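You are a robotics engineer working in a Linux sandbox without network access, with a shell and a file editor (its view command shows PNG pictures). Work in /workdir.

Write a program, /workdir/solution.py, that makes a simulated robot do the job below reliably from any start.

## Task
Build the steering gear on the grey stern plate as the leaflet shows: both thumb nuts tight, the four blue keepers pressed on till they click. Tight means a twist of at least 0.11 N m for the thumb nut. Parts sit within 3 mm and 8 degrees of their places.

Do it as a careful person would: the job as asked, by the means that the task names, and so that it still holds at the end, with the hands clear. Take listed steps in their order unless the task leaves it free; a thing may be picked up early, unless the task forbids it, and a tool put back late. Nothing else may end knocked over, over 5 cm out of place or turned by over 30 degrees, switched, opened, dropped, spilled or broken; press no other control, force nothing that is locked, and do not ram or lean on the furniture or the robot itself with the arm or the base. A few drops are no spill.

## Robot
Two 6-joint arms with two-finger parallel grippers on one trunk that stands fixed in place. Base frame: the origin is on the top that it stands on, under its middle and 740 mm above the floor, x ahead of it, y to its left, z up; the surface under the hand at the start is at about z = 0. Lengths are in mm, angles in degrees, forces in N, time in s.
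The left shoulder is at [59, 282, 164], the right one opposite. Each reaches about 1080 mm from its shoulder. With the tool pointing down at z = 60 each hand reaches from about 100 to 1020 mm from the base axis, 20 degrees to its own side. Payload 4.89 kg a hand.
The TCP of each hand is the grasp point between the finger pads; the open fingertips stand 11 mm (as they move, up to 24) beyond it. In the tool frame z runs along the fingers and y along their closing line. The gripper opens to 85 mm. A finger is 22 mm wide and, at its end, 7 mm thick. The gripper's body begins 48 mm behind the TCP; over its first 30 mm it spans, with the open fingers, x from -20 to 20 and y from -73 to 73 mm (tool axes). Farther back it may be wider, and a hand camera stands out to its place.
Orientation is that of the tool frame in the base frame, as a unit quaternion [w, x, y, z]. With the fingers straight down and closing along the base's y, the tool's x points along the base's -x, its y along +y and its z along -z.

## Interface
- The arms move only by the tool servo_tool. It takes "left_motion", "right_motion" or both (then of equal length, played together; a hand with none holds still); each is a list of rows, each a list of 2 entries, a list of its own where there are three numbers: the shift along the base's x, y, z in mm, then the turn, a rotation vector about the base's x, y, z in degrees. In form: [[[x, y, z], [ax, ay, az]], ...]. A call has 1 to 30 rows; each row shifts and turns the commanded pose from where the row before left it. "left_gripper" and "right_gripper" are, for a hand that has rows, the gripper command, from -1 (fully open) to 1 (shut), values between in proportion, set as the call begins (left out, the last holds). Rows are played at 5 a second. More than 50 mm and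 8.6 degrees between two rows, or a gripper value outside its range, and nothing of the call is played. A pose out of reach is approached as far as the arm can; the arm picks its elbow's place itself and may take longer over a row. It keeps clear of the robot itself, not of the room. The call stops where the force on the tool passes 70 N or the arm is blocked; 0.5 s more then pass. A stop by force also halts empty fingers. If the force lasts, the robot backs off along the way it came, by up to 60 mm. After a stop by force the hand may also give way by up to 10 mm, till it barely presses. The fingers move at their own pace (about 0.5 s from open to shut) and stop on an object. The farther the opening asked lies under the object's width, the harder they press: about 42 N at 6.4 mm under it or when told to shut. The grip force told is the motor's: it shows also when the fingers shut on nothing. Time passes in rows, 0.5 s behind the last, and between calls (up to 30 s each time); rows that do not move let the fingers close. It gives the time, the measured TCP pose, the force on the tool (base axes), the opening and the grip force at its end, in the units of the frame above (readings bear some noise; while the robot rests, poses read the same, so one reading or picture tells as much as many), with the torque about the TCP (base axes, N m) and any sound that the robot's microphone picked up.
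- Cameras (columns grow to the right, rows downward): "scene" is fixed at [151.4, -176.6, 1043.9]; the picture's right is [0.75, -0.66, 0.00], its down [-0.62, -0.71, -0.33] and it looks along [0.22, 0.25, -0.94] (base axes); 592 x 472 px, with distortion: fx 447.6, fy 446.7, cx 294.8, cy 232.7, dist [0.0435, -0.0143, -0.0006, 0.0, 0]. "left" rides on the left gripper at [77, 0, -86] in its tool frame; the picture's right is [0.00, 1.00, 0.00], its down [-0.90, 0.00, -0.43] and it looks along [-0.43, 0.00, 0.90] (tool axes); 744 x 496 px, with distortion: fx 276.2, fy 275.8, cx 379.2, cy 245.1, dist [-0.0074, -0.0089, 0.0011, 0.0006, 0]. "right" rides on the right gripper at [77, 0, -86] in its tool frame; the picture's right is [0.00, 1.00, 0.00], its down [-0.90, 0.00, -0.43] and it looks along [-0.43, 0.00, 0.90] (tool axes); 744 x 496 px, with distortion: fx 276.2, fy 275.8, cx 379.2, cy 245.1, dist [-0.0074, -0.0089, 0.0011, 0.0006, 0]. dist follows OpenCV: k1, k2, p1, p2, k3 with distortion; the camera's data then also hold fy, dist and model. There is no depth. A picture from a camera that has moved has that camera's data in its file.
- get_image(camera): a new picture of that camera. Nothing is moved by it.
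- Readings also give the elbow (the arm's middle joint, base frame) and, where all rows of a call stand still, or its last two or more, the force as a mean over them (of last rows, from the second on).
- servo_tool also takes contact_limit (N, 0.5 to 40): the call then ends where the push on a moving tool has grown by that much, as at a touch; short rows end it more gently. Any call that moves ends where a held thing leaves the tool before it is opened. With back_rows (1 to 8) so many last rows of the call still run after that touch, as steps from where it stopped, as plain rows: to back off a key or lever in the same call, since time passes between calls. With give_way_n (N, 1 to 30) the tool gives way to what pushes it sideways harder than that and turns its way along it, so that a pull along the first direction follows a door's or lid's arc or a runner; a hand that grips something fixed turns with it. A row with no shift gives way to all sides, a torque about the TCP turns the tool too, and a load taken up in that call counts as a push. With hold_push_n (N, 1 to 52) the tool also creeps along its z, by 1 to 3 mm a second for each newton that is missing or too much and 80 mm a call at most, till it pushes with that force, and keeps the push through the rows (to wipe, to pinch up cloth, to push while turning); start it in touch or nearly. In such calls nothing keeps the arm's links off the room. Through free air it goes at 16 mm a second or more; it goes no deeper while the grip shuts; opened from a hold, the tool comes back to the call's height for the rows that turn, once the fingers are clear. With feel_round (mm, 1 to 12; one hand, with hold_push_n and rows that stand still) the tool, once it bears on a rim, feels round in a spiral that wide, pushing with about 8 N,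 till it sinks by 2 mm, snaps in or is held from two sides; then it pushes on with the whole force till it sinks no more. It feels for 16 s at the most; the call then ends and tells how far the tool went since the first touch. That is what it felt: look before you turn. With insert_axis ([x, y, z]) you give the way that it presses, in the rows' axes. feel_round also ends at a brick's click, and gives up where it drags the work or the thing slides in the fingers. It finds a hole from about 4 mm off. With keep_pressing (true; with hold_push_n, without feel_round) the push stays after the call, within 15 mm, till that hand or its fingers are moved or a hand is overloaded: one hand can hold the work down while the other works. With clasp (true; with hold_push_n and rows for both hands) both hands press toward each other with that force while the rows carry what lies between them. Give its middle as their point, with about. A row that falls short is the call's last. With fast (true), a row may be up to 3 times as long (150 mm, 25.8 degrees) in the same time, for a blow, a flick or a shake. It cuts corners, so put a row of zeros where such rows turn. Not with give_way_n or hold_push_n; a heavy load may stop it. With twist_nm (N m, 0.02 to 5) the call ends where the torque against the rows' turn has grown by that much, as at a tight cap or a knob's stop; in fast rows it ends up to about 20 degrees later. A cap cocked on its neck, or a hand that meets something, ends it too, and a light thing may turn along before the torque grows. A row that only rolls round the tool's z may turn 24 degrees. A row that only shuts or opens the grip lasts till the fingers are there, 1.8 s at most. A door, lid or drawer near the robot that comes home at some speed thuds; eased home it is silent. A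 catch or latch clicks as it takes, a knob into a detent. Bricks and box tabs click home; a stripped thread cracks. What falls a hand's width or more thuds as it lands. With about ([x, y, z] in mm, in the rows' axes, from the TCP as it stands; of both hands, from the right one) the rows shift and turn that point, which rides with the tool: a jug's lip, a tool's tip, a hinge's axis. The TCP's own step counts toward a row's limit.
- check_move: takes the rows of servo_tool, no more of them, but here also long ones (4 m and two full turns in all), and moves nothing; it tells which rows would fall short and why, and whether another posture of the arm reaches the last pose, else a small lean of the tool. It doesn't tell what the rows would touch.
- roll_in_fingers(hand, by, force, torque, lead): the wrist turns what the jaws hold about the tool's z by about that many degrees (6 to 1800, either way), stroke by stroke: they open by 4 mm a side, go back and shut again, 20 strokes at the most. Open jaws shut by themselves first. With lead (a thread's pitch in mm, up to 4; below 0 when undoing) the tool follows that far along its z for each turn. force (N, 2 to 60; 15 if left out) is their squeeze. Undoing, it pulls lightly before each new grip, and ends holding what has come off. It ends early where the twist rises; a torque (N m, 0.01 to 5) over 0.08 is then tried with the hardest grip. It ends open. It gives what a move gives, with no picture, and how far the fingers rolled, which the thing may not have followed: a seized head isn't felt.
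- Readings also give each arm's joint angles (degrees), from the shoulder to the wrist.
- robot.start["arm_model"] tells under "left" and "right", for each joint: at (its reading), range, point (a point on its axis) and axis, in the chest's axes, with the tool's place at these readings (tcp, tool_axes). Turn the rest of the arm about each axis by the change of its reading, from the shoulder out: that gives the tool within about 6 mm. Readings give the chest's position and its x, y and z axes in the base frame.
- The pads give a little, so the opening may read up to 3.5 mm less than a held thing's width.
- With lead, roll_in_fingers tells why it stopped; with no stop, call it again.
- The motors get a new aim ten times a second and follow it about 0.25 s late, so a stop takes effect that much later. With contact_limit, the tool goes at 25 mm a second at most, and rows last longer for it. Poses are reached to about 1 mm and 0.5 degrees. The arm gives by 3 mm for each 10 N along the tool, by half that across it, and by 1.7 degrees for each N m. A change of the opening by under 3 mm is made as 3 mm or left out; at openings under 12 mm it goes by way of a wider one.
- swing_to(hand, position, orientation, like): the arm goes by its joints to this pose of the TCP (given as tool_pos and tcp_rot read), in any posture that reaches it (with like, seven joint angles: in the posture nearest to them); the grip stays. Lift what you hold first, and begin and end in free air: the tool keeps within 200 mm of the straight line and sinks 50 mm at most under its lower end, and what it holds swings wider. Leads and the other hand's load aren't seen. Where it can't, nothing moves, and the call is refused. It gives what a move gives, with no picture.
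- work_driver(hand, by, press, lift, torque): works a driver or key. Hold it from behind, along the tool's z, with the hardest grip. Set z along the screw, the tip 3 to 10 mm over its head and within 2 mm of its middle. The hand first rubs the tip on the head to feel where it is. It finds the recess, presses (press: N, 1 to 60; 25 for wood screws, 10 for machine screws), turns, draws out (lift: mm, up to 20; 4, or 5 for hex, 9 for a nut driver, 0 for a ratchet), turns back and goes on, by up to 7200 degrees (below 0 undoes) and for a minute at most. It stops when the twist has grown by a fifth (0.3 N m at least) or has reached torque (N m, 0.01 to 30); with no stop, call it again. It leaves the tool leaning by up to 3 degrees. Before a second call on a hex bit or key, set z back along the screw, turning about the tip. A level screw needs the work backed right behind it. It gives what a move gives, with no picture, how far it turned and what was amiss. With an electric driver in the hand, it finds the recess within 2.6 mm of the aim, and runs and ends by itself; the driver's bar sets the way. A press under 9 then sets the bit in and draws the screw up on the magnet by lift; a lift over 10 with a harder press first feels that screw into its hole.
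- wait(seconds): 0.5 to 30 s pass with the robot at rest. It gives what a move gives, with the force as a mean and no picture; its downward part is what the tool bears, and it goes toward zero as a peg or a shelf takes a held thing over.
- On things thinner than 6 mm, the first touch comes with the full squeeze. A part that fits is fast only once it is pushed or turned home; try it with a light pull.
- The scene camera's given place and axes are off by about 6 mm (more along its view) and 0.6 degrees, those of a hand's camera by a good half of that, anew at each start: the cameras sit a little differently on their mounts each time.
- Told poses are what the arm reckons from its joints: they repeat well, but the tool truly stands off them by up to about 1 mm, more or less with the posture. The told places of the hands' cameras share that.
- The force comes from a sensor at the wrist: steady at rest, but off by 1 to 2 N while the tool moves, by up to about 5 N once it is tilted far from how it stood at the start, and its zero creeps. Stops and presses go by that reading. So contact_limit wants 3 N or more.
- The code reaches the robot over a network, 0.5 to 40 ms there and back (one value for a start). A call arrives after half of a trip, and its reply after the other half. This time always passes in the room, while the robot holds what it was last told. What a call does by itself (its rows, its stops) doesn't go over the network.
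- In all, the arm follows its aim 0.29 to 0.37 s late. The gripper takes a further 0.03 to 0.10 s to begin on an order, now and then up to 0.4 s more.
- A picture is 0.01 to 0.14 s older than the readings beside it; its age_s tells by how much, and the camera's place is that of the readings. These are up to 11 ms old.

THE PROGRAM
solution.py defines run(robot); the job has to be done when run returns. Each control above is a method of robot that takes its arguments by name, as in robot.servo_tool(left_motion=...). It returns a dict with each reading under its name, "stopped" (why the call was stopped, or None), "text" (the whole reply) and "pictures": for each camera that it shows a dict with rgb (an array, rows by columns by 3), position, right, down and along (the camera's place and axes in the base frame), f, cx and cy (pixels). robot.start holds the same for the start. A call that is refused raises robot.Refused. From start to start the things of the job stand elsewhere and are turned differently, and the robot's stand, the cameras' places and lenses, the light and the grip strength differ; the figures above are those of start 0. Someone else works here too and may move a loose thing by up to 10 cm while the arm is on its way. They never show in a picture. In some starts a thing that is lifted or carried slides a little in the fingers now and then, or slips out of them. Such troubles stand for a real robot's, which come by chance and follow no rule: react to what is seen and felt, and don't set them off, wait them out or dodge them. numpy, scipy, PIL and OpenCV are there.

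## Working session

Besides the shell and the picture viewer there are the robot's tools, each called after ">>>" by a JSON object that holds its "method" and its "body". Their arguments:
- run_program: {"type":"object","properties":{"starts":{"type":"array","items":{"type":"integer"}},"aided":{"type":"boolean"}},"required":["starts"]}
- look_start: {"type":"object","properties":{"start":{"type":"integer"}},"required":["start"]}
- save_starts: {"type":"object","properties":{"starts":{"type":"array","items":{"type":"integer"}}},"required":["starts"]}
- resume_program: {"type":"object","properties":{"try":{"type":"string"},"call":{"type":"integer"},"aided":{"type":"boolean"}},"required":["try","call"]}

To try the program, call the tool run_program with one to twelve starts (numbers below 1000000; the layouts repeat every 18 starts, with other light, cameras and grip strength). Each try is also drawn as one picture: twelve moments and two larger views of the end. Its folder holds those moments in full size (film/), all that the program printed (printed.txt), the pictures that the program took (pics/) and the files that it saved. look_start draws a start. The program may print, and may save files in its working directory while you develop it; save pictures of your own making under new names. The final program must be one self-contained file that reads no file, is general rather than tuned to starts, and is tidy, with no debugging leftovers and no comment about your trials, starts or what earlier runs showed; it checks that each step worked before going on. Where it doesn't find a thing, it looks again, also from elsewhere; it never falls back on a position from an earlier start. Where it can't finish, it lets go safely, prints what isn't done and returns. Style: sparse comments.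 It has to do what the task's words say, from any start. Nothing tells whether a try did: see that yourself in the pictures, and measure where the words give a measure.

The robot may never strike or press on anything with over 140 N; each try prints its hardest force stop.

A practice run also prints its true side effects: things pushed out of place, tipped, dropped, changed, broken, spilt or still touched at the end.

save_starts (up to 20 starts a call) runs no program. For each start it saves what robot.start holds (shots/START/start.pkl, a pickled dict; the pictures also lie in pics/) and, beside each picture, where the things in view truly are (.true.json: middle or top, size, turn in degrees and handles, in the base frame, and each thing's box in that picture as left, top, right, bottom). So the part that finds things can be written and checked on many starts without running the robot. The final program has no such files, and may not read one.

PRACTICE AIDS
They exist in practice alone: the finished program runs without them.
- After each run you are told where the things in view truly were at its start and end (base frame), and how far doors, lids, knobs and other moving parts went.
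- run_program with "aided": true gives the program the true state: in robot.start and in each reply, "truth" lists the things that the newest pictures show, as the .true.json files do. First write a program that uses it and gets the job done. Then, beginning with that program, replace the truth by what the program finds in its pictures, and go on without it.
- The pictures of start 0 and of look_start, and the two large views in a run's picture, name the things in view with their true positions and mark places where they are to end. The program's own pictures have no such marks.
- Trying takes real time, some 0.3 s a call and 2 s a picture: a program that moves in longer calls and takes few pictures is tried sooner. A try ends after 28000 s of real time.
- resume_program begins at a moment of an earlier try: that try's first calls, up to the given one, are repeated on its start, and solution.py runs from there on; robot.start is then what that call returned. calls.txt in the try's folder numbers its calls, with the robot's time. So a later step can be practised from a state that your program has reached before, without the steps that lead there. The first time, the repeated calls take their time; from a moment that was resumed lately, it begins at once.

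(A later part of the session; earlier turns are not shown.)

```bash
cd /workdir && cat src/i_grasp.py src/j_hands.py
```

```text
# ---------------------------------------------------------------- grasps

ALL_ROUND = tuple(range(0, 360, 15))
ROUNDABOUT = [rot(Z, yaw) for yaw in ALL_ROUND]
ACROSS, ALONG, FLAT = ROUNDABOUT[::12], ROUNDABOUT[6::12], [rot(X, 90), rot(X, -90)]
# Where the pads may lie: a middle, axes whose y is the closing line, half the length and height, and the width.
HANDLES = {
    "servo": [((0, 0, 33), ALONG, 20, 12, 29.5), ((0, 0, 18), ACROSS, 14, 16, 60)],
    "nut": [((0, 0, 17), ROUNDABOUT, 0, 5, 22)],
    "bush": [((0, 0, 24), ROUNDABOUT, 0, 3.7, 19)],
    "keeper": [((0, 0, 8.6), ROUNDABOUT, 0, 4, 14)],
    "horn": [((0, 0, 8), ACROSS + ALONG, 8, 6, 16.2)],
    **{kind: [((0, 0, 8.9), ROUNDABOUT, 0, 8.9, 16), ((0, 0, -12), ALONG, 0, 8, 6), ((-x, 0, 2.2), FLAT, 20, 5.8, 4.5)]
       for kind, x in zip(TILLERS, (24, 34))},
    **{kind: [((0, 0, 2.15), ACROSS, 28, 2.15, 9)] for kind in LINKS},
}
PLAY = 4.5
# How a part is best laid down to be gripped anew, and how else.
RESTS = {
    **{kind: ([np.eye(3)], [rot(Y, 90), rot(Y, -90)]) for kind in ("servo", *ROUND)},
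    **{kind: ([np.eye(3)], []) for kind in LINKS}, **{kind: (FLAT, []) for kind in TILLERS}, "horn": ([np.eye(3)], FLAT),
}


@functools.lru_cache(maxsize=None)
def grasps(kind):
    """The ways to hold a part: the tool's axes and a width, with places for the fingertips and how well each holds."""
    table = []
    for centre, frames, half, height, width in HANDLES[kind]:
        patch = np.array([(x, 0, z) for x in np.arange(-half, half + 1, 2) for z in np.linspace(-height, height, 15)])
        for frame, lean in itertools.product(frames, range(-180, 180, 10)):
            R = frame @ rot(Y, lean) @ DOWN
            face = patch @ rot(Y, lean) @ DOWN
            x, y, z = ((SHAPES[kind].points - centre) @ R).T
            out = np.abs(y) - width / 2
            tips, holds = [], []
            for side in np.linspace(-1, 1, 11) * max(10, half - 3):
                by_tip = (out > 0.3) & (out < PLAY + 8.5) & (np.abs(x - side) < 12.2)
                by_back = (out > 0.3) & (out < PLAY + 14.3) & (np.abs(x - side) < 9)
                deepest = np.r_[z[by_tip] - 1.2, z[by_back] + 5, face[:, 2].max() + 1, face[:, 2].min() + 22].min()
                depths = deepest - np.arange(0, 8, 0.5 if kind in LINKS else 1)
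                inside = np.minimum(11 - np.abs(face[:, 0] - side), depths[:, None] - face[:, 2])
                bites = np.clip(inside / 2 + 0.25, 0, 1).sum(1) * height / 7.5 / min(half + 1, 7)
                loss = abs(side) * (0.003 if half > 10 else 0.012) + 0.3 * (width < 7)
                tips += [centre + R @ (side, 0, depth) for depth in depths[bites > 2.5]]
                holds += [1.3 * bite / (bite + 3) - loss for bite in bites[bites > 2.5]]
            if tips:
                order = np.argsort(holds)[::-1]
                table.append((R, width, np.array(tips)[order], np.array(holds)[order]))
    return table


def squared(part):
    """The part, with its frame put the way that suits its handles where its symmetry leaves a choice."""
    z = part.pose.R[:, 2]
    if part.name in LINKS and z[2] < 0:
        part.pose = part.pose @ Pose((0, 0, 4.3), rot(X, 180))
    if part.name in ROUND and abs(z[2]) < 0.97:
        y = unit(np.cross(z, Z))
        part.pose = Pose(part.pose.p, np.array([np.cross(y, z), y, z]).T)
    return part


@functools.lru_cache(maxsize=None)
def finger_sweep(width):
    """The space that the fingers sweep as they shut on a width."""
    boxes, tip = [], tip_reach(width)
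    for half, outer, end in ((11, 7.5, tip), (8, 13.5, tip - 6)):
        boxes += [(-half, half, *sorted((side * width / 2, side * (width / 2 + PLAY + outer))), tip - 38, end)
                  for side in (1, -1)]
    return Shape(boxes, step=3)


def leeway(body, things, limit):
    near = [thing for thing in things if thing.distance(body.middle[None], 0)[0] < body.shape.radius + limit]
    return min([limit, body.points[:, 2].min() + 1] + [body.clearance(thing, limit) for thing in near])


def finger_room(tool, width, things):
    return leeway(Body(finger_sweep(width), tool), things, 3.0)


def hand_room(tool, width, things):
    """The hand's least clearance at a grasp and on its way there."""
    bodies = gripper_at(tool, width + 2 * PLAY)[1:]
    for back in (30, 60, 90):
        bodies += gripper_at(backed(tool, back), width + 2 * PLAY)
    return min(leeway(body, things, 10.0) for body in bodies)


class Plan:
    """An arm, its tool's pose in the part's frame, the width that it grips, and the part's pose to come."""

    def __init__(self, arm, tool, width, goal, score):
        self.arm, self.tool, self.width, self.goal, self.score = arm, tool, width, goal, score
        self.opening = width + 2 * PLAY


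class Planner(Survey):
    """Chooses an arm and a grasp that serve both where a part lies and where it is to go."""

    def __init__(self, robot):
        super().__init__(robot)
        self.spurned, self.costs = [], {}

    def strain(self, arm, tool):
        """How awkward a tool pose and the way to it are for an arm; infinite where it can't go there."""
        joints = [arm.joints(pose) for pose in (tool, backed(tool, 90), tool.shifted(Z * 90))]
        if (any(q is None for q in joints) or self.room(arm, joints, 30, hand=False, alone=True).min() < 8
                or any(arm is tried and max(tool.gap_to(pose)) < 25 for tried, pose in self.spurned)):
            return np.inf
        q = joints[0]
        return (0.12 * (q[5] / 150) ** 2 + 0.1 * ((q[4] - 90) / 70) ** 2 + 0.1 * ((q[2] - 105) / 55) ** 4
                - 1e-4 * outward(arm) * tool.p[1] + 0.04)

    def cost(self, tool, width, things):
        """For each arm, what speaks against a tool pose, the fingers aside."""
        key = width, tuple(np.round(tool.R.ravel(), 1)), tuple(np.round(tool.p / 8))
        if key not in self.costs:
            costs = np.array([self.strain(arm, tool) for arm in self.arms])
            room = hand_room(tool, width, things) if costs.min() < np.inf else 0
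            self.costs[key] = costs + (0.3 * (1 - room / 10) ** 2 if room > 2.5 else np.inf)
        return self.costs[key]

    def plan(self, part, goal, yaws, steepest, things):
        """The best plan to bring a part to a goal, turned by one of the yaws, with the tool leaning no more than given."""
        def cramp(tool, width):
            room = finger_room(tool, width, things)
            return 0.3 * (1 - room / 3) ** 2 if room > 0.45 else np.inf

        options = []
        for R, width, tips, merits in grasps(part.name):
            fine = (steepest > 5) | (np.hypot(*tips.T[:2]) < 0.1)
            for pose, limit in ((part.pose, 62), (goal, steepest)):
                x, y, z = pose.R[2] @ R
                lean = np.degrees(np.arccos(np.clip(-z, -1, 1)))
                lowest = pose(tips)[:, 2] - 11 * abs(x) - (width / 2 + PLAY + 7.5) * abs(y)
                fine, merits = fine & (lean <= limit) & (lowest > 0.3), merits - lean / 250 - (lean / 110) ** 2
            if fine.any():
                options.append((merits[fine], [R, width, tips[fine] - tip_reach(width) * R[:, 2]]))
        best, bar = None, -np.inf
        goals = [goal.turned(rot(Z, yaw)) for yaw in yaws]
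        for merits, (R, width, places) in sorted(options, key=lambda option: -option[0][0]):
            if merits[0] < bar + 0.06:
                break
            costs = self.cost(part.pose @ Pose(places[0], R), width, things)
            if merits[0] - costs.min() <= bar:
                continue
            costs = costs + [self.cost(turned @ Pose(places[0], R), width, things) for turned in goals]
            ends = np.argsort(costs.min(1))[:4]
            for merit, place in zip(merits, places):
                tool = Pose(place, R)
                if merit - costs.min() <= bar:
                    break
                merit -= cramp(part.pose @ tool, width)
                for end in ends:
                    score = merit - costs[end].min()
                    score -= cramp(goals[end] @ tool, width) if score > bar else 0
                    if score > bar:
                        best, bar = Plan(self.arms[costs[end].argmin()], tool, width, goals[end], score), score + 0.01
            bar += 0.002
        return best

    def free_spots(self, part):
        """Places on the mat with room all round, the best first."""
        spots = np.array([(x, y, 0.0) for x in range(220, 520, 15) for y in range(-300, 300, 15)])
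        spots = spots[np.abs(self.plate.pose.local(spots)[:, 1] + 80) < 300]
        room = np.min([thing.distance(spots + Z * 8) for thing in self.things(part) + self.zones], axis=0)
        merit = np.minimum(room, 55 + part.shape.radius) - 0.03 * np.linalg.norm(spots - self.plate.pose.p, axis=1)
        for _ in range(3):
            spot = spots[merit.argmax()]
            yield spot
            merit[np.linalg.norm(spots - spot, axis=1) < 120] = -np.inf

    def plan_stopover(self, part, onward):
        """A plan to lay a part down where onward(part) gives a plan, or else from where it can be stood upright."""
        things = self.things(part)
        best, others = RESTS[part.name]

        def laying(body, R, spot, yaws):
            return self.plan(body, resting(part.shape, R, spot).shifted(Z * 3), yaws, 55, things)

        for rests in (best, others):
            for spot, R in itertools.product(self.free_spots(part), rests):
                anyhow = laying(part, R, spot, ALL_ROUND[::2])
                if anyhow and rests is best and part.name in ROUND:
                    return anyhow
                plans = []
                for turned in [turn @ R for turn in ROUNDABOUT[::2]] if anyhow else ():
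                    lain = squared(Body(part.shape, resting(part.shape, turned, spot), part.name))
                    first = laying(part, turned, spot, (0,))
                    second = first and (onward(lain) if rests is best else laying(lain, best[0], spot, ALL_ROUND[::2]))
                    if second:
                        plans.append((first.score + 2 * second.score, first))
                if plans:
                    return max(plans, key=lambda pair: pair[0])[1]
        return None


def resting(shape, R, spot):
    """The pose of a shape that lies on the table, turned like this, with its middle over a spot."""
    return Pose(spot - R @ shape.middle * (1, 1, 0) - Z * (shape.points @ R[2]).min(), R)


# ---------------------------------------------------------------- picking up and laying down

class Hands(Planner):
    """Picks parts up, lays them down and watches them in the fingers."""

    def confirm(self, view, part):
        """Raises Trouble where the view shows that the part, or a loose one near it, has been moved."""
        moved = [body for body in self.things(*self.fixtures, *self.fitted)
                 if np.linalg.norm(body.middle - part.middle) < 110 + body.shape.radius
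                 and not self.shown(body, [view], 0.5 if body is part else 0.38)]
        for body in moved:
            self.lose(body)
        if moved:
            raise Trouble(f"the {moved[0].name} isn't where it was")

    def take(self, part, plan):
        """Shuts the fingers on a part."""
        arm = plan.arm
        arm.grip(plan.opening)
        try:
            self.make_way(arm, [backed(part.pose @ plan.tool, back) for back in (90, 0)], 30)
            self.travel(arm, backed(part.pose @ plan.tool, 90))
        except Trouble:
            self.spurned.append((arm, part.pose @ plan.tool))
            raise
        views = []
        for back in (90, 32):
            arm.glide(backed(part.pose @ plan.tool, back), step=25)
            views.append(self.look(arm))
            self.confirm(views[-1], part)
            fit(part.views + views, [(part, spreads(1.5, 1.5, 0.5, 0.7, 0.7, 3))], others=self.things(part), reach=4)
        fit(views[-1:], [(part, spreads(0.5, 0.5, 0.1, 0.1, 0.1, 0.5))], others=self.things(part), reach=3, cameras=False)
        tool = part.pose @ plan.tool
        arm.glide(backed(tool, 27), step=8)
        early = arm.feel(23 * tool.R[:, 2], 4, 4) or arm.feel(4 * tool.R[:, 2], 1, 3)
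        if early:
            arm.move(backed(arm.aim, 0.6))
            if np.linalg.norm(arm.at.p - tool.p) > 2.8:
                arm.move(backed(tool, 40), step=10)
                self.spurned.append((arm, tool))
                if part not in self.fitted:
                    self.lose(part)
                raise Trouble(f"the fingers met something on the way to the {part.name}")
        arm.grip(0)
        arm.held, arm.width, arm.taken = part, plan.width, part.pose
        arm.grasp = plan.tool.inv().shifted(arm.at.local(tool.p) * (1, 0, 1))

    def pick(self, part, plan):
        arm = plan.arm
        self.take(part, plan)
        arm.glide(arm.aim.shifted(Z * 6), step=2)
        arm.glide(arm.aim.shifted(Z * 30), step=10)
        if not arm.holds():
            raise Trouble(f"the {part.name} isn't in the fingers")

    def release(self, arm):
        """Opens the fingers and draws the hand back."""
        arm.held = None
        arm.grip(arm.width + 2 * PLAY)
        arm.move(backed(arm.aim, 12), step=4)
        arm.move(backed(arm.aim, 23), step=12)

    def lay_down(self, arm, goal):
        part = arm.held
        tool = goal @ arm.grasp.inv()
        self.travel(arm, tool.shifted(Z * 25))
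        if not arm.feel(-Z * 17, 4, 4) and arm.feel(-Z * 14, 1, 3):
            arm.move(arm.aim.shifted(Z * 0.3))
        self.release(arm)
        self.lose(part)

    def set_aside(self, arm):
        """Lays what the arm holds on a free spot, the way up that it was found."""
        part, self.costs = arm.held, {}
        goals = [resting(part.shape, turn @ arm.taken.R, spot).shifted(Z * 3)
                 for spot in self.free_spots(part) for turn in ROUNDABOUT[::3]]
        costs = [self.cost(goal @ arm.grasp.inv(), arm.width, self.things())[self.arms.index(arm)] for goal in goals]
        self.spurned.append((arm, goals[np.argmin(costs)] @ arm.grasp.inv()))
        self.lay_down(arm, goals[np.argmin(costs)])

    def withdraw(self, arm):
        """Lifts a hand out of wherever it is; a part that is caught there, or has left the fingers, is given up."""
        arm.rest()
        arm.aim, arm.booked, part = arm.at, [], arm.held
        rise = np.clip(160 - arm.aim.p[2], 0, 70)
        if part:
            caught = part in self.fitted or not arm.holds() or arm.move(arm.aim.shifted(Z * rise), step=5, contact_limit=8)
            if caught or not arm.holds():
                self.release(arm)
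                if part not in self.fitted:
                    self.lose(part)
        elif rise:
            arm.move(backed(arm.aim, 30), step=8, contact_limit=15)
        if not arm.held:
            arm.move(arm.aim.shifted(Z * np.clip(160 - arm.aim.p[2], 0, 70)), step=10, contact_limit=15)

    def recover(self):
        """After trouble: lifts the hands and lays down what they hold."""
        for _ in range(4):
            for arm in self.arms:
                self.withdraw(arm)
            try:
                for arm in self.arms:
                    if arm.held:
                        self.set_aside(arm)
                return
            except Trouble as trouble:
                print(trouble)
        for arm in self.arms:
            if arm.held:
                arm.move(arm.aim.shifted(-Z * arm.held.points[:, 2].min()), step=4, contact_limit=4)
                self.lose(arm.held)
                self.release(arm)

    def post_watcher(self, arm, target, marks, tools):
        """Takes the other arm to where its camera sees the marks round a target, clear of these poses of this arm."""
        watcher = self.other(arm)
        hand = gripper_at(tools[0], arm.gap)
        sight = unit(tools[0](CAMERA.p) - target)
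        choices = []
        for azimuth, slant in itertools.product(range(0, 360, 15), (45, 58, 68)):
            way = rot(Z, azimuth) @ rot(Y, slant) @ Z
            seen = in_sight(target + 180 * way, marks, hand + self.things(*self.fitted), np.zeros((0, 4))).mean()
            merit = seen + 0.6 * np.linalg.norm(np.cross(way, sight)[:2]) + 0.5 * abs(np.cross(way, sight)[2])
            choices += [(merit - distance / 250, viewpoint(target, azimuth, slant, distance, roll, squint))
                        for distance in (150, 185, 230) for roll in range(0, 360, 45) for squint in (2, 25)]
        watcher.grip(20)
        arm.booked = [q for q in (arm.joints(tool, strict=False) for tool in tools) if q is not None]
        here, ranked = self.now(watcher), []
        for merit, pose in choices:
            q = watcher.joints(pose)
            if q is not None:
                ranked.append((merit - np.abs(q - here).sum() / 2500 - 0.1 * ((q[4] - 90) / 70) ** 2, q, pose))
        ranked.sort(key=lambda choice: -choice[0])
        tries = 0
        for i in range(0, len(ranked), 40):
            batch = ranked[i:i + 40]
            for (_, _, pose), room in zip(batch, self.room(watcher, [q for _, q, _ in batch])):
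                if room > 12 and tries < 6:
                    tries += 1
                    try:
                        self.travel(watcher, pose, shoo=False)
                        arm.booked = []
                        return
                    except Trouble:
                        break
        raise Trouble("the other hand finds no place to watch from")

    def measure(self, part, supports, spread, reach):
        """Fits a part and what it goes on to a picture from each hand; tells how well it shows."""
        views = [self.look(arm) for arm in self.arms]
        for body in (part, *supports):
            body.views = views
        holders = [arm for arm in self.arms if arm.held is part]
        self.fit_together(views, part, supports, spread, reach, holders[0].at if holders else Pose(part.middle, rot(X, 90)))
        for arm in holders:
            arm.grasp = arm.at.inv() @ part.pose
        return agreement(views, part, self.things(), slack=1.0)[0]

    def fit_together(self, views, part, supports, spread, reach, frame):
        """While the part shows poorly, it is also tried shifted along the frame's axes and turned about its y."""
        def merit(body):
            scores = np.array([agreement([view], body, things, slack=1.0) for view in views])
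            weights = np.minimum(scores[:, 1], 50)
            return scores[:, 0] @ weights / max(weights.sum(), 60)

        things, start = self.things(part), part.pose
        loose = [(part, spread)] + [(body, spreads(0.6, 0.6, 0.3, 1, 1, 1 + 4 * (body.name in SWINGING))) for body in supports]
        fit(views, loose, [self.plate], self.things(part, self.plate, *supports), reach)
        for _ in range(3):
            score = merit(part)
            if score > 0.85:
                return
            poses = [start] + [pose.shifted(4 * way) for pose in (start, part.pose) for way in np.vstack([frame.R.T, -frame.R.T])]
            poses += [part.pose.turned(rot(frame.R[:, 1], turn), frame.p) for turn in (-10, 10)]
            rivals = [Body(part.shape, pose) for pose in poses]
            for rival in rivals:
                fit(views, [(rival, spread / 4)], others=things, reach=4, cameras=False)
            best = max(rivals, key=merit)
            if merit(best) < score + 0.03:
                return
            start = part.pose = best.pose
            fit(views, loose, [self.plate], self.things(part, self.plate, *supports), 3)
```

```bash
cd /workdir && cat src/k_build.py; cat dev_log.py; cat lg.py mkstate.py sm.py
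```

```text
# ---------------------------------------------------------------- fitting the parts

TAPS = [rot(Z, yaw) @ X * radius for radius, count in ((0, 1), (0.5, 5), (1.1, 8)) for yaw in np.arange(count) * 360 / count]
LINK_DIP = 5.0


class Seat:
    """A place for a part: on the plate, or so far from the pins, shafts or holes of the parts that it goes on.

    The part starts to go in at entry above it, with the tool leaning by steepest at most, and is pushed home with push.
    """

    def __init__(self, kind, at, entry, steepest, push, yaws=(0,), on=()):
        self.kind, self.at, self.entry, self.steepest, self.push, self.yaws = kind, at, entry, steepest, push, yaws
        self.on, self.part, self.fast = on, None, False

    def supports(self):
        return [seat.part for seat, _ in self.on]

    def pins(self):
        return np.array([seat.part.pose(point) for seat, point in self.on])

    def pose(self, plate):
        ahead = np.subtract(*self.pins()) if self.kind in LINKS else plate.R[:, 0]
        return Pose(self.pins().mean(0) + self.at if self.on else plate(self.at), rot(Z, heading(ahead)))


def leaflet_seats():
    """The seats in the leaflet's order."""
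    servo = Seat("servo", (-100, 40, 12), 15.5, 22, 8)
    nuts = [Seat("nut", (*at, 52), 12, 12, 3, ALL_ROUND) for at in STUDS]
    bushes = [Seat("bush", (*at, 35.6), 18, 12, 12, ALL_ROUND) for at in TUBES]
    red, green = [Seat(kind, 0 * Z, 32.5, 65, 5, on=[(bush, (0, 0, 28.3))]) for kind, bush in zip(TILLERS, bushes)]
    horn = Seat("horn", -12 * Z, 12, 12, 12, on=[(servo, (0, -14, 64))])
    pins = [(red, (-40, 0, PIN_TOP)), (green, (-40, 0, PIN_TOP)), (green, (-70, 0, PIN_TOP)), (horn, (30, 0, PIN_TOP))]
    links = [Seat(kind, -14.5 * Z, 14.5, 12, 4, (0, 180), ends) for kind, ends in zip(LINKS, (pins[:2], pins[2:]))]
    keepers = [Seat("keeper", -9 * Z, 9, 12, 3, ALL_ROUND, [pin]) for pin in pins]
    return [servo, *nuts, *bushes, red, green, horn, *links, *keepers]


class Fitter(Hands):
    """Brings parts to their seats."""

    def aim_for(self, seat, near):
        """The seat's pose, turned as near to a pose as the part's symmetry allows."""
        goal = seat.pose(self.plate.pose)
        if seat.kind in ROUND:
            return Pose(goal.p, between(near.R[:, 2], Z) @ near.R)
        return min((goal.turned(rot(Z, yaw)) for yaw in seat.yaws), key=lambda pose: pose.gap_to(near)[1])

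    def height(self, seat, part):
        return part.pose.p[2] - seat.pose(self.plate.pose).p[2]

    def sits(self, seat, part):
        """Whether a part is in its seat; it may still have to be swung round, screwed down or pressed on."""
        goal = self.aim_for(seat, squared(part).pose)
        askew = angle(part.pose.R[:, 2], Z) if seat.kind in SWINGING else goal.gap_to(part.pose)[1]
        highest = {"nut": 8, "keeper": 4.5}.get(seat.kind, 2.3)
        return np.hypot(*(part.pose.p - goal.p)[:2]) < 2.5 and askew < 9 and -3 < self.height(seat, part) < highest

    def fetch(self, seat):
        """Takes a part for a seat in a grasp that serves there, by way of the mat if it has to."""
        for _ in range(4):
            goal = seat.pose(self.plate.pose)
            parts = [squared(part) for part in self.things(*self.fitted) if part.name == seat.kind]
            if not parts:
                raise Trouble(f"no {seat.kind} is in sight")

            def onward(body):
                return self.plan(body, goal, seat.yaws, seat.steepest, self.things(part))

            plans = []
            for part in parts:
                self.costs = {}
                plans.append((onward(part), part))
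            plan, part = max(plans, key=lambda pair: pair[0].score if pair[0] else -np.inf)
            if plan:
                self.pick(part, plan)
                return plan
            for part in parts:
                self.costs = {}
                plan = self.plan_stopover(part, onward)
                if plan:
                    break
            else:
                raise Trouble(f"the {seat.kind} can't be gripped where it lies")
            self.pick(part, plan)
            self.lay_down(plan.arm, plan.goal)
            self.search(seat.kind)
        raise Trouble(f"the {seat.kind} doesn't come to lie well")

    def carry(self, seat, plan):
        """Takes the held part high over its seat, and the other hand to where it can watch."""
        arm, tool = plan.arm, plan.goal @ plan.arm.grasp.inv()
        high = 60 if seat.kind == "servo" else seat.entry + 14
        tools = [tool.shifted(Z * high), tool, backed(tool, 40), tool.shifted(Z * (high + 15))]
        self.make_way(arm, tools, 30)
        self.travel(arm, tools[0])
        marks = np.vstack([plan.goal.shifted(Z * rise)(arm.held.shape.points[::25]) for rise in (seat.entry, high)])
        self.post_watcher(arm, marks.mean(0), marks, tools)

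    def line_up(self, arm, seat):
        """Brings the held part to just above its seat, by what both cameras show."""
        part = arm.held
        score = self.measure(part, seat.supports(), spreads_in(arm.at.R, 2.5, 0.8, 2.5, 3, 6, 3), 8)
        for _ in range(4):
            if score < 0.55 or not arm.holds() or angle(part.pose.R[:, 2], Z) > 25:
                raise Trouble(f"the {part.name} doesn't sit well in the fingers")
            tool = self.aim_for(seat, part.pose).shifted(Z * (seat.entry + 3)) @ arm.grasp.inv()
            arm.glide(Pose(np.r_[tool.p[:2], max(tool.p[2], arm.aim.p[2])], tool.R), tool, step=8, turn=3)
            score = self.measure(part, seat.supports(), spreads_in(arm.at.R, 1, 1, 1, 1.5, 3, 1.5), 4)
            off, askew = part.pose.gap_to(self.aim_for(seat, part.pose).shifted(Z * (seat.entry + 3)))
            if off < 1.5 and askew < 1.5:
                return

    def tap_in(self, arm, place, tip=(0, 0, 0), lift=1.0):
        """Taps round about till the held part's tip goes in; place(shift) is its pose with the tip so far off the rim."""
        part, rim = arm.held, place(0 * Z)(tip)[2]
        for offset in TAPS:
            arm.steer([place(offset + 1.5 * Z + shift * (1, 1, lift)) @ arm.grasp.inv() for shift in arm.zigzag()])
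            arm.feel(-Z * 5.5, 0.7, 5)
            if part.pose(tip)[2] < rim - 2.5:
                return True
            arm.move(arm.aim.shifted(Z * 2.5))
        return False

    def hook_on(self, arm, seat):
        """Puts a link's first eye on its pin, swings that tiller till the second eye is over its own, and lowers it."""
        part, tiller = arm.held, seat.supports()[0]
        level = self.aim_for(seat, part.pose)
        first, second = seat.pins()
        eye = X * (part.shape.high[0] - 7) * np.sign(level.local(first)[0])
        turns = np.arange(-20, 20, 0.02)
        spoke = (first - tiller.pose.p) * (1, 1, 0)
        arc = first + np.outer(np.cos(np.radians(turns)) - 1, spoke) + np.outer(np.sin(np.radians(turns)), np.cross(Z, spoke))

        def spanning(a, b):
            R = between(level.R @ eye, a - b) @ level.R
            return Pose(a - R @ eye, R)

        def swung(target, dip):
            return np.abs(np.linalg.norm(arc - Z * dip - target * (1, 1, 0) - Z * second[2], axis=1) - 2 * abs(eye[0])).argmin()

        def over_second(shift):
            return spanning(arc[swung(second + shift, LINK_DIP)] + Z * (shift[2] - LINK_DIP), second + shift)

        if not (self.tap_in(arm, spanning(first, second + Z * LINK_DIP).shifted, eye)
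                and self.tap_in(arm, over_second, -eye, lift=0)):
            return False
        best = swung(second, 0)
        for body in self.fitted:
            if body is tiller or body.name in TILLERS and seat.kind == "drag link":
                body.pose = body.pose.turned(rot(Z, turns[best]))
            elif body.name == "tie bar":
                body.pose = body.pose.shifted((arc[best] - first) * 4 / 7)
        arm.move(arm.aim.turned(between(part.pose.R @ eye, first - second), part.pose(-eye * 0.6)), step=1, turn=1)
        return True

    def insert(self, arm, seat):
        part = arm.held
        for _ in range(2):
            self.line_up(arm, seat)
            above = arm.aim.shifted(Z * 6)
            rim = self.aim_for(seat, part.pose).shifted(Z * seat.entry)
            if self.hook_on(arm, seat) if seat.kind in LINKS else self.tap_in(arm, rim.shifted):
                break
            arm.glide(arm.aim.shifted(Z * (above.p[2] - arm.aim.p[2])), step=3)
        else:
            raise Trouble(f"the {part.name} doesn't go in")
        if seat.push > 3:
            for _ in range(5):
                arm.feel(-Z * max(0.5, self.height(seat, part) - 1), 1.5, 6)
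                if self.height(seat, part) < 1.5:
                    break
        arm.feel(-Z * (np.clip(self.height(seat, part), 0, 8) + 1 + seat.push / 3), 0.7, seat.push)
        arm.move(arm.at)

    def fit_part(self, seat):
        self.search(seat.kind)
        part = next((part for part in self.things(*self.fitted) if part.name == seat.kind and self.sits(seat, part)), None)
        if not part:
            plan = self.fetch(seat)
            arm, part = plan.arm, plan.arm.held
            self.carry(seat, plan)
            self.insert(arm, seat)
            self.release(arm)
            score = self.measure(part, seat.supports(), spreads(0.8, 0.8, 3, 2, 2, 4), 6)
            if score < 0.55 or not self.sits(seat, part):
                self.lose(part)
                raise Trouble(f"the {part.name} hasn't stayed in its seat")
        seat.part = part
        self.fitted.append(part)
import pickle,time,sys,traceback,re
np.set_printoptions(precision=2,suppress=True,linewidth=200)
LOG=open('log.txt','w'); B=None; NCALL=[0]; T=[0.0]
def log(*a): print(*a,file=LOG,flush=True)
def rel(p): return B.plate.pose.local(p) if B is not None and hasattr(B,'plate') else p
def callers():
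    f=sys._getframe(2); out=[]
    while f:
        if f.f_code.co_name not in ('play','move','read','rest','<listcomp>','<genexpr>','wrapped','look','look_'): out.append(f.f_code.co_name)
        f=f.f_back
    return '<'.join(out[:2])
class Spy:
    def __init__(s,r): s.r=r; s.start=r.start; s.Refused=r.Refused
    def __getattr__(s,n):
        def wrapped(**k):
            rep=getattr(s.r,n)(**k); NCALL[0]+=1
            if 'time_s' in rep: T[0]=rep['time_s']
            if n in('servo_tool','roll_in_fingers','wait','swing_to'):
                who=callers()
                side=k.get('hand') or ('left' if 'left_motion' in k else 'right' if 'right_motion' in k else None)
                if side is None:
                    f=sys._getframe(1); side=f.f_locals['self'].side if 'self' in f.f_locals and hasattr(f.f_locals['self'],'side') else 'left'
                arm=B.arms[SIDES.index(side)]
                p=np.array(rep[side+'_tool_pos'])+arm.mount.bias
                extra=[l for l in rep['text'].split('\n') if not re.match(r'(left|right)_|time_s|chest|stopped',l) and l.strip()]
                log(f"#{NCALL[0]} {T[0]:.0f}s {side[0]} {n[:4]} {who} p{rel(p)} F{np.array(rep[side+'_force'])} T{np.array(rep[side+'_torque'])} g{rep[side+'_finger_gap']}/{rep[side+'_grip_force']}",(rep['stopped'] or '')[:90].replace('the force on the tool changed by as much as was asked','TOUCH').split(';')[0],' '.join(extra)[:500])
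            return rep
        return wrapped
def pack(v):
    return dict(jpg=v.rgb,told=(v.told.p,v.told.R),focus=v.focus,centre=v.centre,dist=v.dist,own=v.own,side=v.side,error=v.mount.error.copy(),bias=v.mount.bias.copy(),balls=v.balls,hands=v.hands,grey=v.mount.grey)
_look=Cell.look
def look_(self,arm):
    v=_look(self,arm); v.side=arm.side; v.hands=[(a.at.p,a.at.R,a.gap) for a in (arm,self.other(arm))]; return v
Cell.look=look_
def scene(self): return [(b.name,b.pose.p.copy(),b.pose.R.copy()) for b in self.fixtures+self.parts]
NM=[0]
_measure=Hands.measure
def measure(self,part,supports,*a,**k):
    before=scene(self); p0=part.pose; s0=[b.pose for b in supports]
    r=_measure(self,part,supports,*a,**k); NM[0]+=1
    pickle.dump(dict(views=[pack(v) for v in part.views],before=before,after=scene(self),part=(self.fixtures+self.parts).index(part),supports=[(self.fixtures+self.parts).index(b) for b in supports]),open(f'm{NM[0]:02d}.pkl','wb'))
    log(f'MEASURE m{NM[0]:02d}',part.name,np.round(r,2),'at',rel(part.pose.p),'moved',part.pose.p-p0.p,np.degrees(rotvec(part.pose.R@p0.R.T)),'tilt',round(angle(part.pose.R[:,2],Z),1),'sup',[(rel(b.pose.p),round(heading(b.pose.R[:,0])-heading(self.plate.pose.R[:,0]),1) if b.name not in ROUND else '') for b in supports],'own',[v.own[:3] for v in part.views])
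    return r
Hands.measure=measure
_confirm=Hands.confirm
def confirm(self,view,part):
    out=[]
    for body in self.things(*self.fixtures,*self.fitted):
        if np.linalg.norm(body.middle-part.middle)<110+body.shape.radius:
            others=self.things(body); t=Body(body.shape,body.pose)
            fit([view],[(t,spreads(1.2,1.2,0.5,1.5,1.5,2))],others=others,reach=5,cameras=False)
            sc,n=agreement([view],t,others,slack=1.0); out.append(f"{'*'*(body is part)}{body.name[:4]} {sc:.2f}/{n} d{np.linalg.norm(t.middle-body.middle):.1f}")
    log('CONFIRM',*out); NM[0]+=1
    pickle.dump(dict(views=[pack(view)],before=scene(self),after=scene(self),part=(self.fixtures+self.parts).index(part),supports=[]),open(f'c{NM[0]:02d}.pkl','wb'))
    return _confirm(self,view,part)
Hands.confirm=confirm
_pick=Hands.pick
def pick(self,part,plan):
    a,b=part.pose@plan.tool,plan.goal@plan.tool
    log(f'PICK {part.name} at {rel(part.pose.p)} {plan.arm.side} lean {angle(a.R[:,2],-Z):.0f}/{angle(b.R[:,2],-Z):.0f} score {plan.score:.2f} tip {plan.tool((0,0,tip_reach(plan.width)))} to {rel(plan.goal.p)} cpu {time.process_time():.0f}')
    return _pick(self,part,plan)
Hands.pick=pick
_find=find_parts
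def find_parts(views,known,wanted,low,high):
    r=_find(views,known,wanted,low,high); log('FIND',len(views),wanted,[(b.name[:4],round(float(s),2),rel(b.middle).round(),round(angle(b.pose.R[:,2],Z))) for b,s in r])
    if len(views)<8 or len(r)<sum(wanted.values()):
        NM[0]+=1; pickle.dump(dict(views=[pack(v) for v in views],before=scene(B),wanted=wanted,low=low,high=high),open(f'f{NM[0]:02d}.pkl','wb'))
    return r
_print=print
def print(*a,**k):
    _print(*a,**k)
    if 'file' not in k: log('PRINT',*a)
def state(b):
    all_=b.fixtures+b.parts
    return dict(scene=[(n,p.tolist(),R.tolist()) for n,p,R in scene(b)],mounts={a.side:(a.mount.error.tolist(),a.mount.bias.tolist(),a.mount.grey.tolist()) for a in b.arms},
        seats=[(all_.index(s.part) if s.part else None,bool(s.fast)) for s in b.seats],model=b.arms[0].robot.start['arm_model'],last=[p.tolist() for p in b.last_seen],call=NCALL[0])
_next=Builder.next_step
def next_step(self):
    r=_next(self); log('STEP',r and r[0],'call',NCALL[0],'t',T[0],'cpu',round(time.process_time()))
    pickle.dump(state(self),open(f's{NCALL[0]:04d}.pkl','wb')); return r
Builder.next_step=next_step
_review=Builder.review; _round=Survey.look_round; LAST=[None]
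def look_round(self,*a): LAST[0]=_round(self,*a); return LAST[0]
Survey.look_round=look_round
def review(self):
    before=scene(self); _review(self); NM[0]+=1; views=LAST[0]
    pickle.dump(dict(views=[pack(v) for v in views],before=before,after=scene(self),part=1,supports=[]),open(f'r{NM[0]:02d}.pkl','wb'))
    log(f'REVIEW r{NM[0]:02d}',len(views),*[f"{s.kind[:3]} {agreement(views,s.part,self.things(),1.0)[0]:.2f} {rel(s.part.pose.p).round(1)}"+(f" y{heading(s.part.pose.R[:,0])-heading(self.plate.pose.R[:,0]):.1f} t{angle(s.part.pose.R[:,2],Z):.1f}" if s.kind in SWINGING else '') for s in self.seats if s.part])
Builder.review=review
def dev_run(robot,job):
    global B
    B=Builder(Spy(robot))
    try: job(B)
    except Exception: log(traceback.format_exc()); _print(traceback.format_exc()[-600:])
    B.finish()
    _print('calls',NCALL[0],'time',T[0],'cpu',round(time.process_time()))
def run(robot): dev_run(robot,lambda b:b.build())
import sys,re
# lg.py run first last [skip-regex]
L=open(f'/workdir/runs/{sys.argv[1]}/log.txt').read().split('\n')
a,b=int(sys.argv[2]),int(sys.argv[3]); skip=sys.argv[4] if len(sys.argv)>4 else 'glide|wait|steer|CONFIRM|grip<post|release<'
n=0
for l in L:
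    m=re.match(r'#(\d+)',l)
    if m: n=int(m[1])
    if a<=n<=b and (not re.search(skip,l) or 'stopped' in l):
        l=re.sub(r" (left|right) joints allow a turn about the tool's z of: \[.*?\]",'',l); l=re.sub(r' own \[array.*','',l); l=re.sub(r'stopped in row (\d+) \(\w+ hand\):',r'@\1',l)
        l=re.sub(r'\s+',' ',l).replace('[ ','[').replace(' ]',']').replace('array','').replace(' serv ',' ').replace('np.float64','')
        if len(sys.argv)<6: l=re.sub(r' T\[.*?\]','',l)
        print(l[:600])
# mkstate.py run call -> dev_state.py (embedded state for resume_program at that call)
import sys,pickle
S=pickle.load(open(f'/workdir/runs/{sys.argv[1]}/s{int(sys.argv[2]):04d}.pkl','rb'))
open('/workdir/dev_state.py','w').write('STATE='+repr(S)+'''
def restore(b):
    sh=dict(SHAPES,plate=PLATE,stands=STANDS,rack=RACK,leaflet=LEAFLET,trunk=TRUNK)
    bodies=[Body(sh[n],Pose(p,R),n) for n,p,R in STATE['scene']]
    b.fixtures=[x for x in bodies if x.name not in SHAPES]; b.parts=[x for x in bodies if x.name in SHAPES]
    b.plate=[x for x in bodies if x.name=='plate'][0]; frame=b.plate.pose; b.last_seen=[np.array(p) for p in STATE['last']]
    b.zones+=[block(-400,450,345,900,45,frame),block(100,450,430,900,290,frame)]; b.floor=ABOVE_ALL
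    for arm in b.arms:
        e,bias,grey=STATE['mounts'][arm.side]; arm.mount.error[:]=e; arm.mount.bias[:]=bias; arm.mount.grey=np.array(grey,np.float32); arm.rest(); arm.aim=arm.at
    for seat,(i,fast) in zip(b.seats,STATE['seats']):
        if i is not None: seat.part,seat.fast=bodies[i],fast; b.fitted.append(seat.part)
def resumed(robot,job):
    robot.start.setdefault('arm_model',STATE['model']); robot.start.setdefault('chest position',STATE.get('chest',[0,0,164])); dev_run(robot,lambda b:(restore(b),job(b)))
def run(robot): resumed(robot,lambda b:b.work())
''')
# sm.py run half name... : overlay sheet of recorded measurements
from dv import *
import sys
ims=[]; half=float(sys.argv[2]); size=400 if len(sys.argv)<7 else 330
for n in sys.argv[3:]:
    raw=n.endswith('r'); run=sys.argv[1]
    if ':' in n: run,n=n.split(':')
    vs,B,part,sup,_=rec(run,n.rstrip('r'))
    near=[b for b in B if b.name not in('leaflet','trunk','stands','rack') and b.distance(part.middle[None])[0]<half*1.5]
    ims+=[show(v,part.middle-Z*half*0.25,half,[] if raw else near,size=size,label=n+v.side[0]) for v in vs]
sheet(ims,4,'v/a.png')
```

```bash
cd /workdir && python3 lg.py 020_start3 215 250 'xxxxx' T | cut -c1-420; ls runs/020_start3 | head -80; grep -n "" runs/020_start3/calls.txt | sed -n '225,232p' | cut -c1-600
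```

```text
#215 262s r insert<fit_part p[-99.64 -0.45 89.91] F[-0.3 0.2 0.1] T[-0.02 -0.04 -0.02] g22.1/39.8 
#216 263s r grip<release p[-99.64 -0.45 89.91] F[-0.5 0.2 0.2] T[-0.02 -0.06 0.] g30.8/0.0 
#217 264s r release<fit_part p[-98.48 -0.34 102.11] F[-0.8 -0.2 -0.3] T[0.04 -0.09 -0.02] g30.8/0.0 
#218 265s r release<fit_part p[-98.46 -0.32 124.61] F[0.4 -1. -0.1] T[0.14 0.06 -0.02] g30.8/0.0 
#219 266s l wait measure<measure p[-7.01 59. 133.78] F[0.9 0. -2.2] T[-0.28 0.19 -0.18] g20.5/0.1 
#221 267s r wait measure<measure p[-98.46 -0.32 124.61] F[0.1 -1. -0.3] T[0.15 0.03 -0.03] g30.8/0.1 
MEASURE m10 nut 0.79 at [-99.96 -0.9 56.31] moved [-0. 0.2 -0.59] [0.26 -0.7 0.07] tilt 0.8 sup []
STEP tighten the nut call 222 t 267.3 cpu 68
#224 270s r glide<travel p[-246.37 -121.62 421.29] F[0.1 0.9 0.3] T[-0.12 0.03 -0.06] g30.8/0.1 
#225 271s l grip<tighten p[-6.91 59. 133.68] F[0.8 0.2 -2.] T[-0.27 0.18 -0.16] g31.3/0.2 
#227 275s l glide<travel p[-100.17 -0.8 115.22] F[0.7 0.2 0.5] T[-0.01 0.12 0.] g31.3/0.0 
#228 277s l feel<tighten p[-100.2 -1.12 89.92] F[0.4 0.6 0.5] T[-0.07 0.07 0.] g31.3/0.1 
#229 279s l roll<tighten p[-80.8 4.66 94.11] F[-1.5 -2.3 5.2] T[-0.04 0.11 0.06] g31.5/0.1 @7 the force on the tool passed its limit at 76 N (the readings stops so far: 1, the hardest at 76 N
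#230 281s l roll<tighten p[-76.61 3.78 91.59] F[0.2 0.4 -0.3] T[-0.06 0.02 0.01] g18.9/0.0 @6 the torque grew by the amount asked stops so far: 1, the hardest at 76 N
#231 286s l roll<tighten p[-76.11 3.48 91.79] F[1.4 1. 0.1] T[-0.13 0.09 0.02] g0.0/32.5 stops so far: 1, the hardest at 76 N
#232 288s l roll<tighten p[-72.26 13.4 90.36] F[15.2 37.9 3.7] T[0.51 0.1 -0.77] g29.9/0.0 stops so far: 1, the hardest at 76 N
#233 291s l roll<tighten p[-72.81 2.29 89.87] F[2.7 0.8 -0.5] T[0.04 -0.01 0.03] g18.9/0.0 @9 the torque grew by the amount asked stops so far: 1, the hardest at 76 N
#234 296s l roll<tighten p[-72.91 1.79 89.47] F[0.3 0.6 -0.2] T[-0.09 0.07 0.] g0.0/32.3 stops so far: 1, the hardest at 76 N
#235 298s l roll<tighten p[-69.85 12.21 90.25] F[13.2 39.4 4.3] T[0.51 0.1 -0.94] g29.9/0.0 stops so far: 1, the hardest at 76 N
#236 301s l roll<tighten p[-71.61 0.8 90.06] F[-0.5 -0.3 -0.2] T[0.03 -0.03 0.1] g18.9/0.4 @9 the torque grew by the amount asked stops so far: 1, the hardest at 76 N
#237 306s l roll<tighten p[-71.31 0.9 89.56] F[0.1 0.7 0.3] T[-0.07 0.02 -0.01] g0.0/28.2 stops so far: 1, the hardest at 76 N
#238 308s l roll<tighten p[-70.3 0.81 90.56] F[4.1 1.9 1.3] T[-0.07 0.05 0.01] g32.0/0.1 stops so far: 1, the hardest at 76 N
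#239 312s l roll<tighten p[-68.7 -0.49 90.45] F[0.8 0.8 -0.5] T[0.02 -0.15 0.03] g18.4/0.1 @10 the torque grew by the amount asked stops so far: 1, the hardest at 76 N
#240 316s l roll<tighten p[-69.2 -0.99 89.55] F[0.6 0.3 -0.5] T[-0.03 0.08 -0.01] g0.0/31.0 stops so far: 1, the hardest at 76 N
#241 319s l roll<tighten p[-67.8 -0.78 90.35] F[4.7 3. 0.1] T[-0.09 0.01 -0.03] g31.5/0.1 stops so far: 1, the hardest at 76 N
#242 322s l roll<tighten p[-67.09 -3.28 89.44] F[0.3 0.2 0.6] T[0. 0.05 0.] g18.9/0.1 @10 the torque grew by the amount asked stops so far: 1, the hardest at 76 N
#243 327s l roll<tighten p[-67.39 -3.38 88.95] F[0.2 0.5 0.] T[-0.06 0.06 -0.01] g0.0/32.0 stops so far: 1, the hardest at 76 N
#244 330s l roll<tighten p[-66.59 -3.38 90.24] F[4.2 0.7 -0.5] T[-0.13 0.03 0.02] g31.5/0.1 stops so far: 1, the hardest at 76 N
#245 333s l roll<tighten p[-67.09 -3.68 89.34] F[2.8 0. -0.9] T[-0.11 0.03 -0.02] g18.4/0.0 stops so far: 1, the hardest at 76 N
#246 334s l grip<tighten p[-67.5 -2.88 89.25] F[0.6 0.5 0.1] T[-0.05 0.09 -0.02] g0.0/32.4 stops so far: 1, the hardest at 76 N
PRINT Trouble while trying to tighten the nut: the nut isn't on its stud
#247 335s l wait withdraw<recover p[-67.5 -2.88 89.25] F[0.6 0.2 0.] T[-0.01 0.09 -0.02] g0.0/32.2 stops so far: 1, the hardest at 76 N
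#248 337s l withdraw<recover p[-65.94 -1.46 119.34] F[-0.2 0.3 -0.5] T[-0.01 0. -0.02] g0.0/31.9 stops so far: 1, the hardest at 76 N
#249 340s l withdraw<recover p[-66.12 -1.43 159.84] F[0.5 0.6 -0.4] T[-0.07 0.08 0.] g0.0/31.7 stops so far: 1, the hardest at 76 N
#250 341s r wait withdraw<recover p[-245.97 -121.22 420.99] F[-0.1 1.2 0.3] T[-0.16 0. -0.08] g30.8/0.2 stops so far: 1, the hardest at 76 N
c01.pkl
c02.pkl
c06.pkl
c07.pkl
calls.txt
film
film.png
log.txt
m03.pkl
m04.pkl
m05.pkl
m08.pkl
m09.pkl
m10.pkl
pics
printed.txt
r11.pkl
r12.pkl
r13.pkl
r14.pkl
r15.pkl
s0136.pkl
s0179.pkl
s0222.pkl
s0268.pkl
s0309.pkl
s0353.pkl
s0394.pkl
s0432.pkl
solution.py
225:225 271.4 s servo_tool
226:226 271.5 s check_move
227:227 275.4 s servo_tool
228:228 277.4 s servo_tool
229:229 279.3 s servo_tool
230:230 281.0 s servo_tool
231:231 285.6 s servo_tool
232:232 288.3 s servo_tool
```

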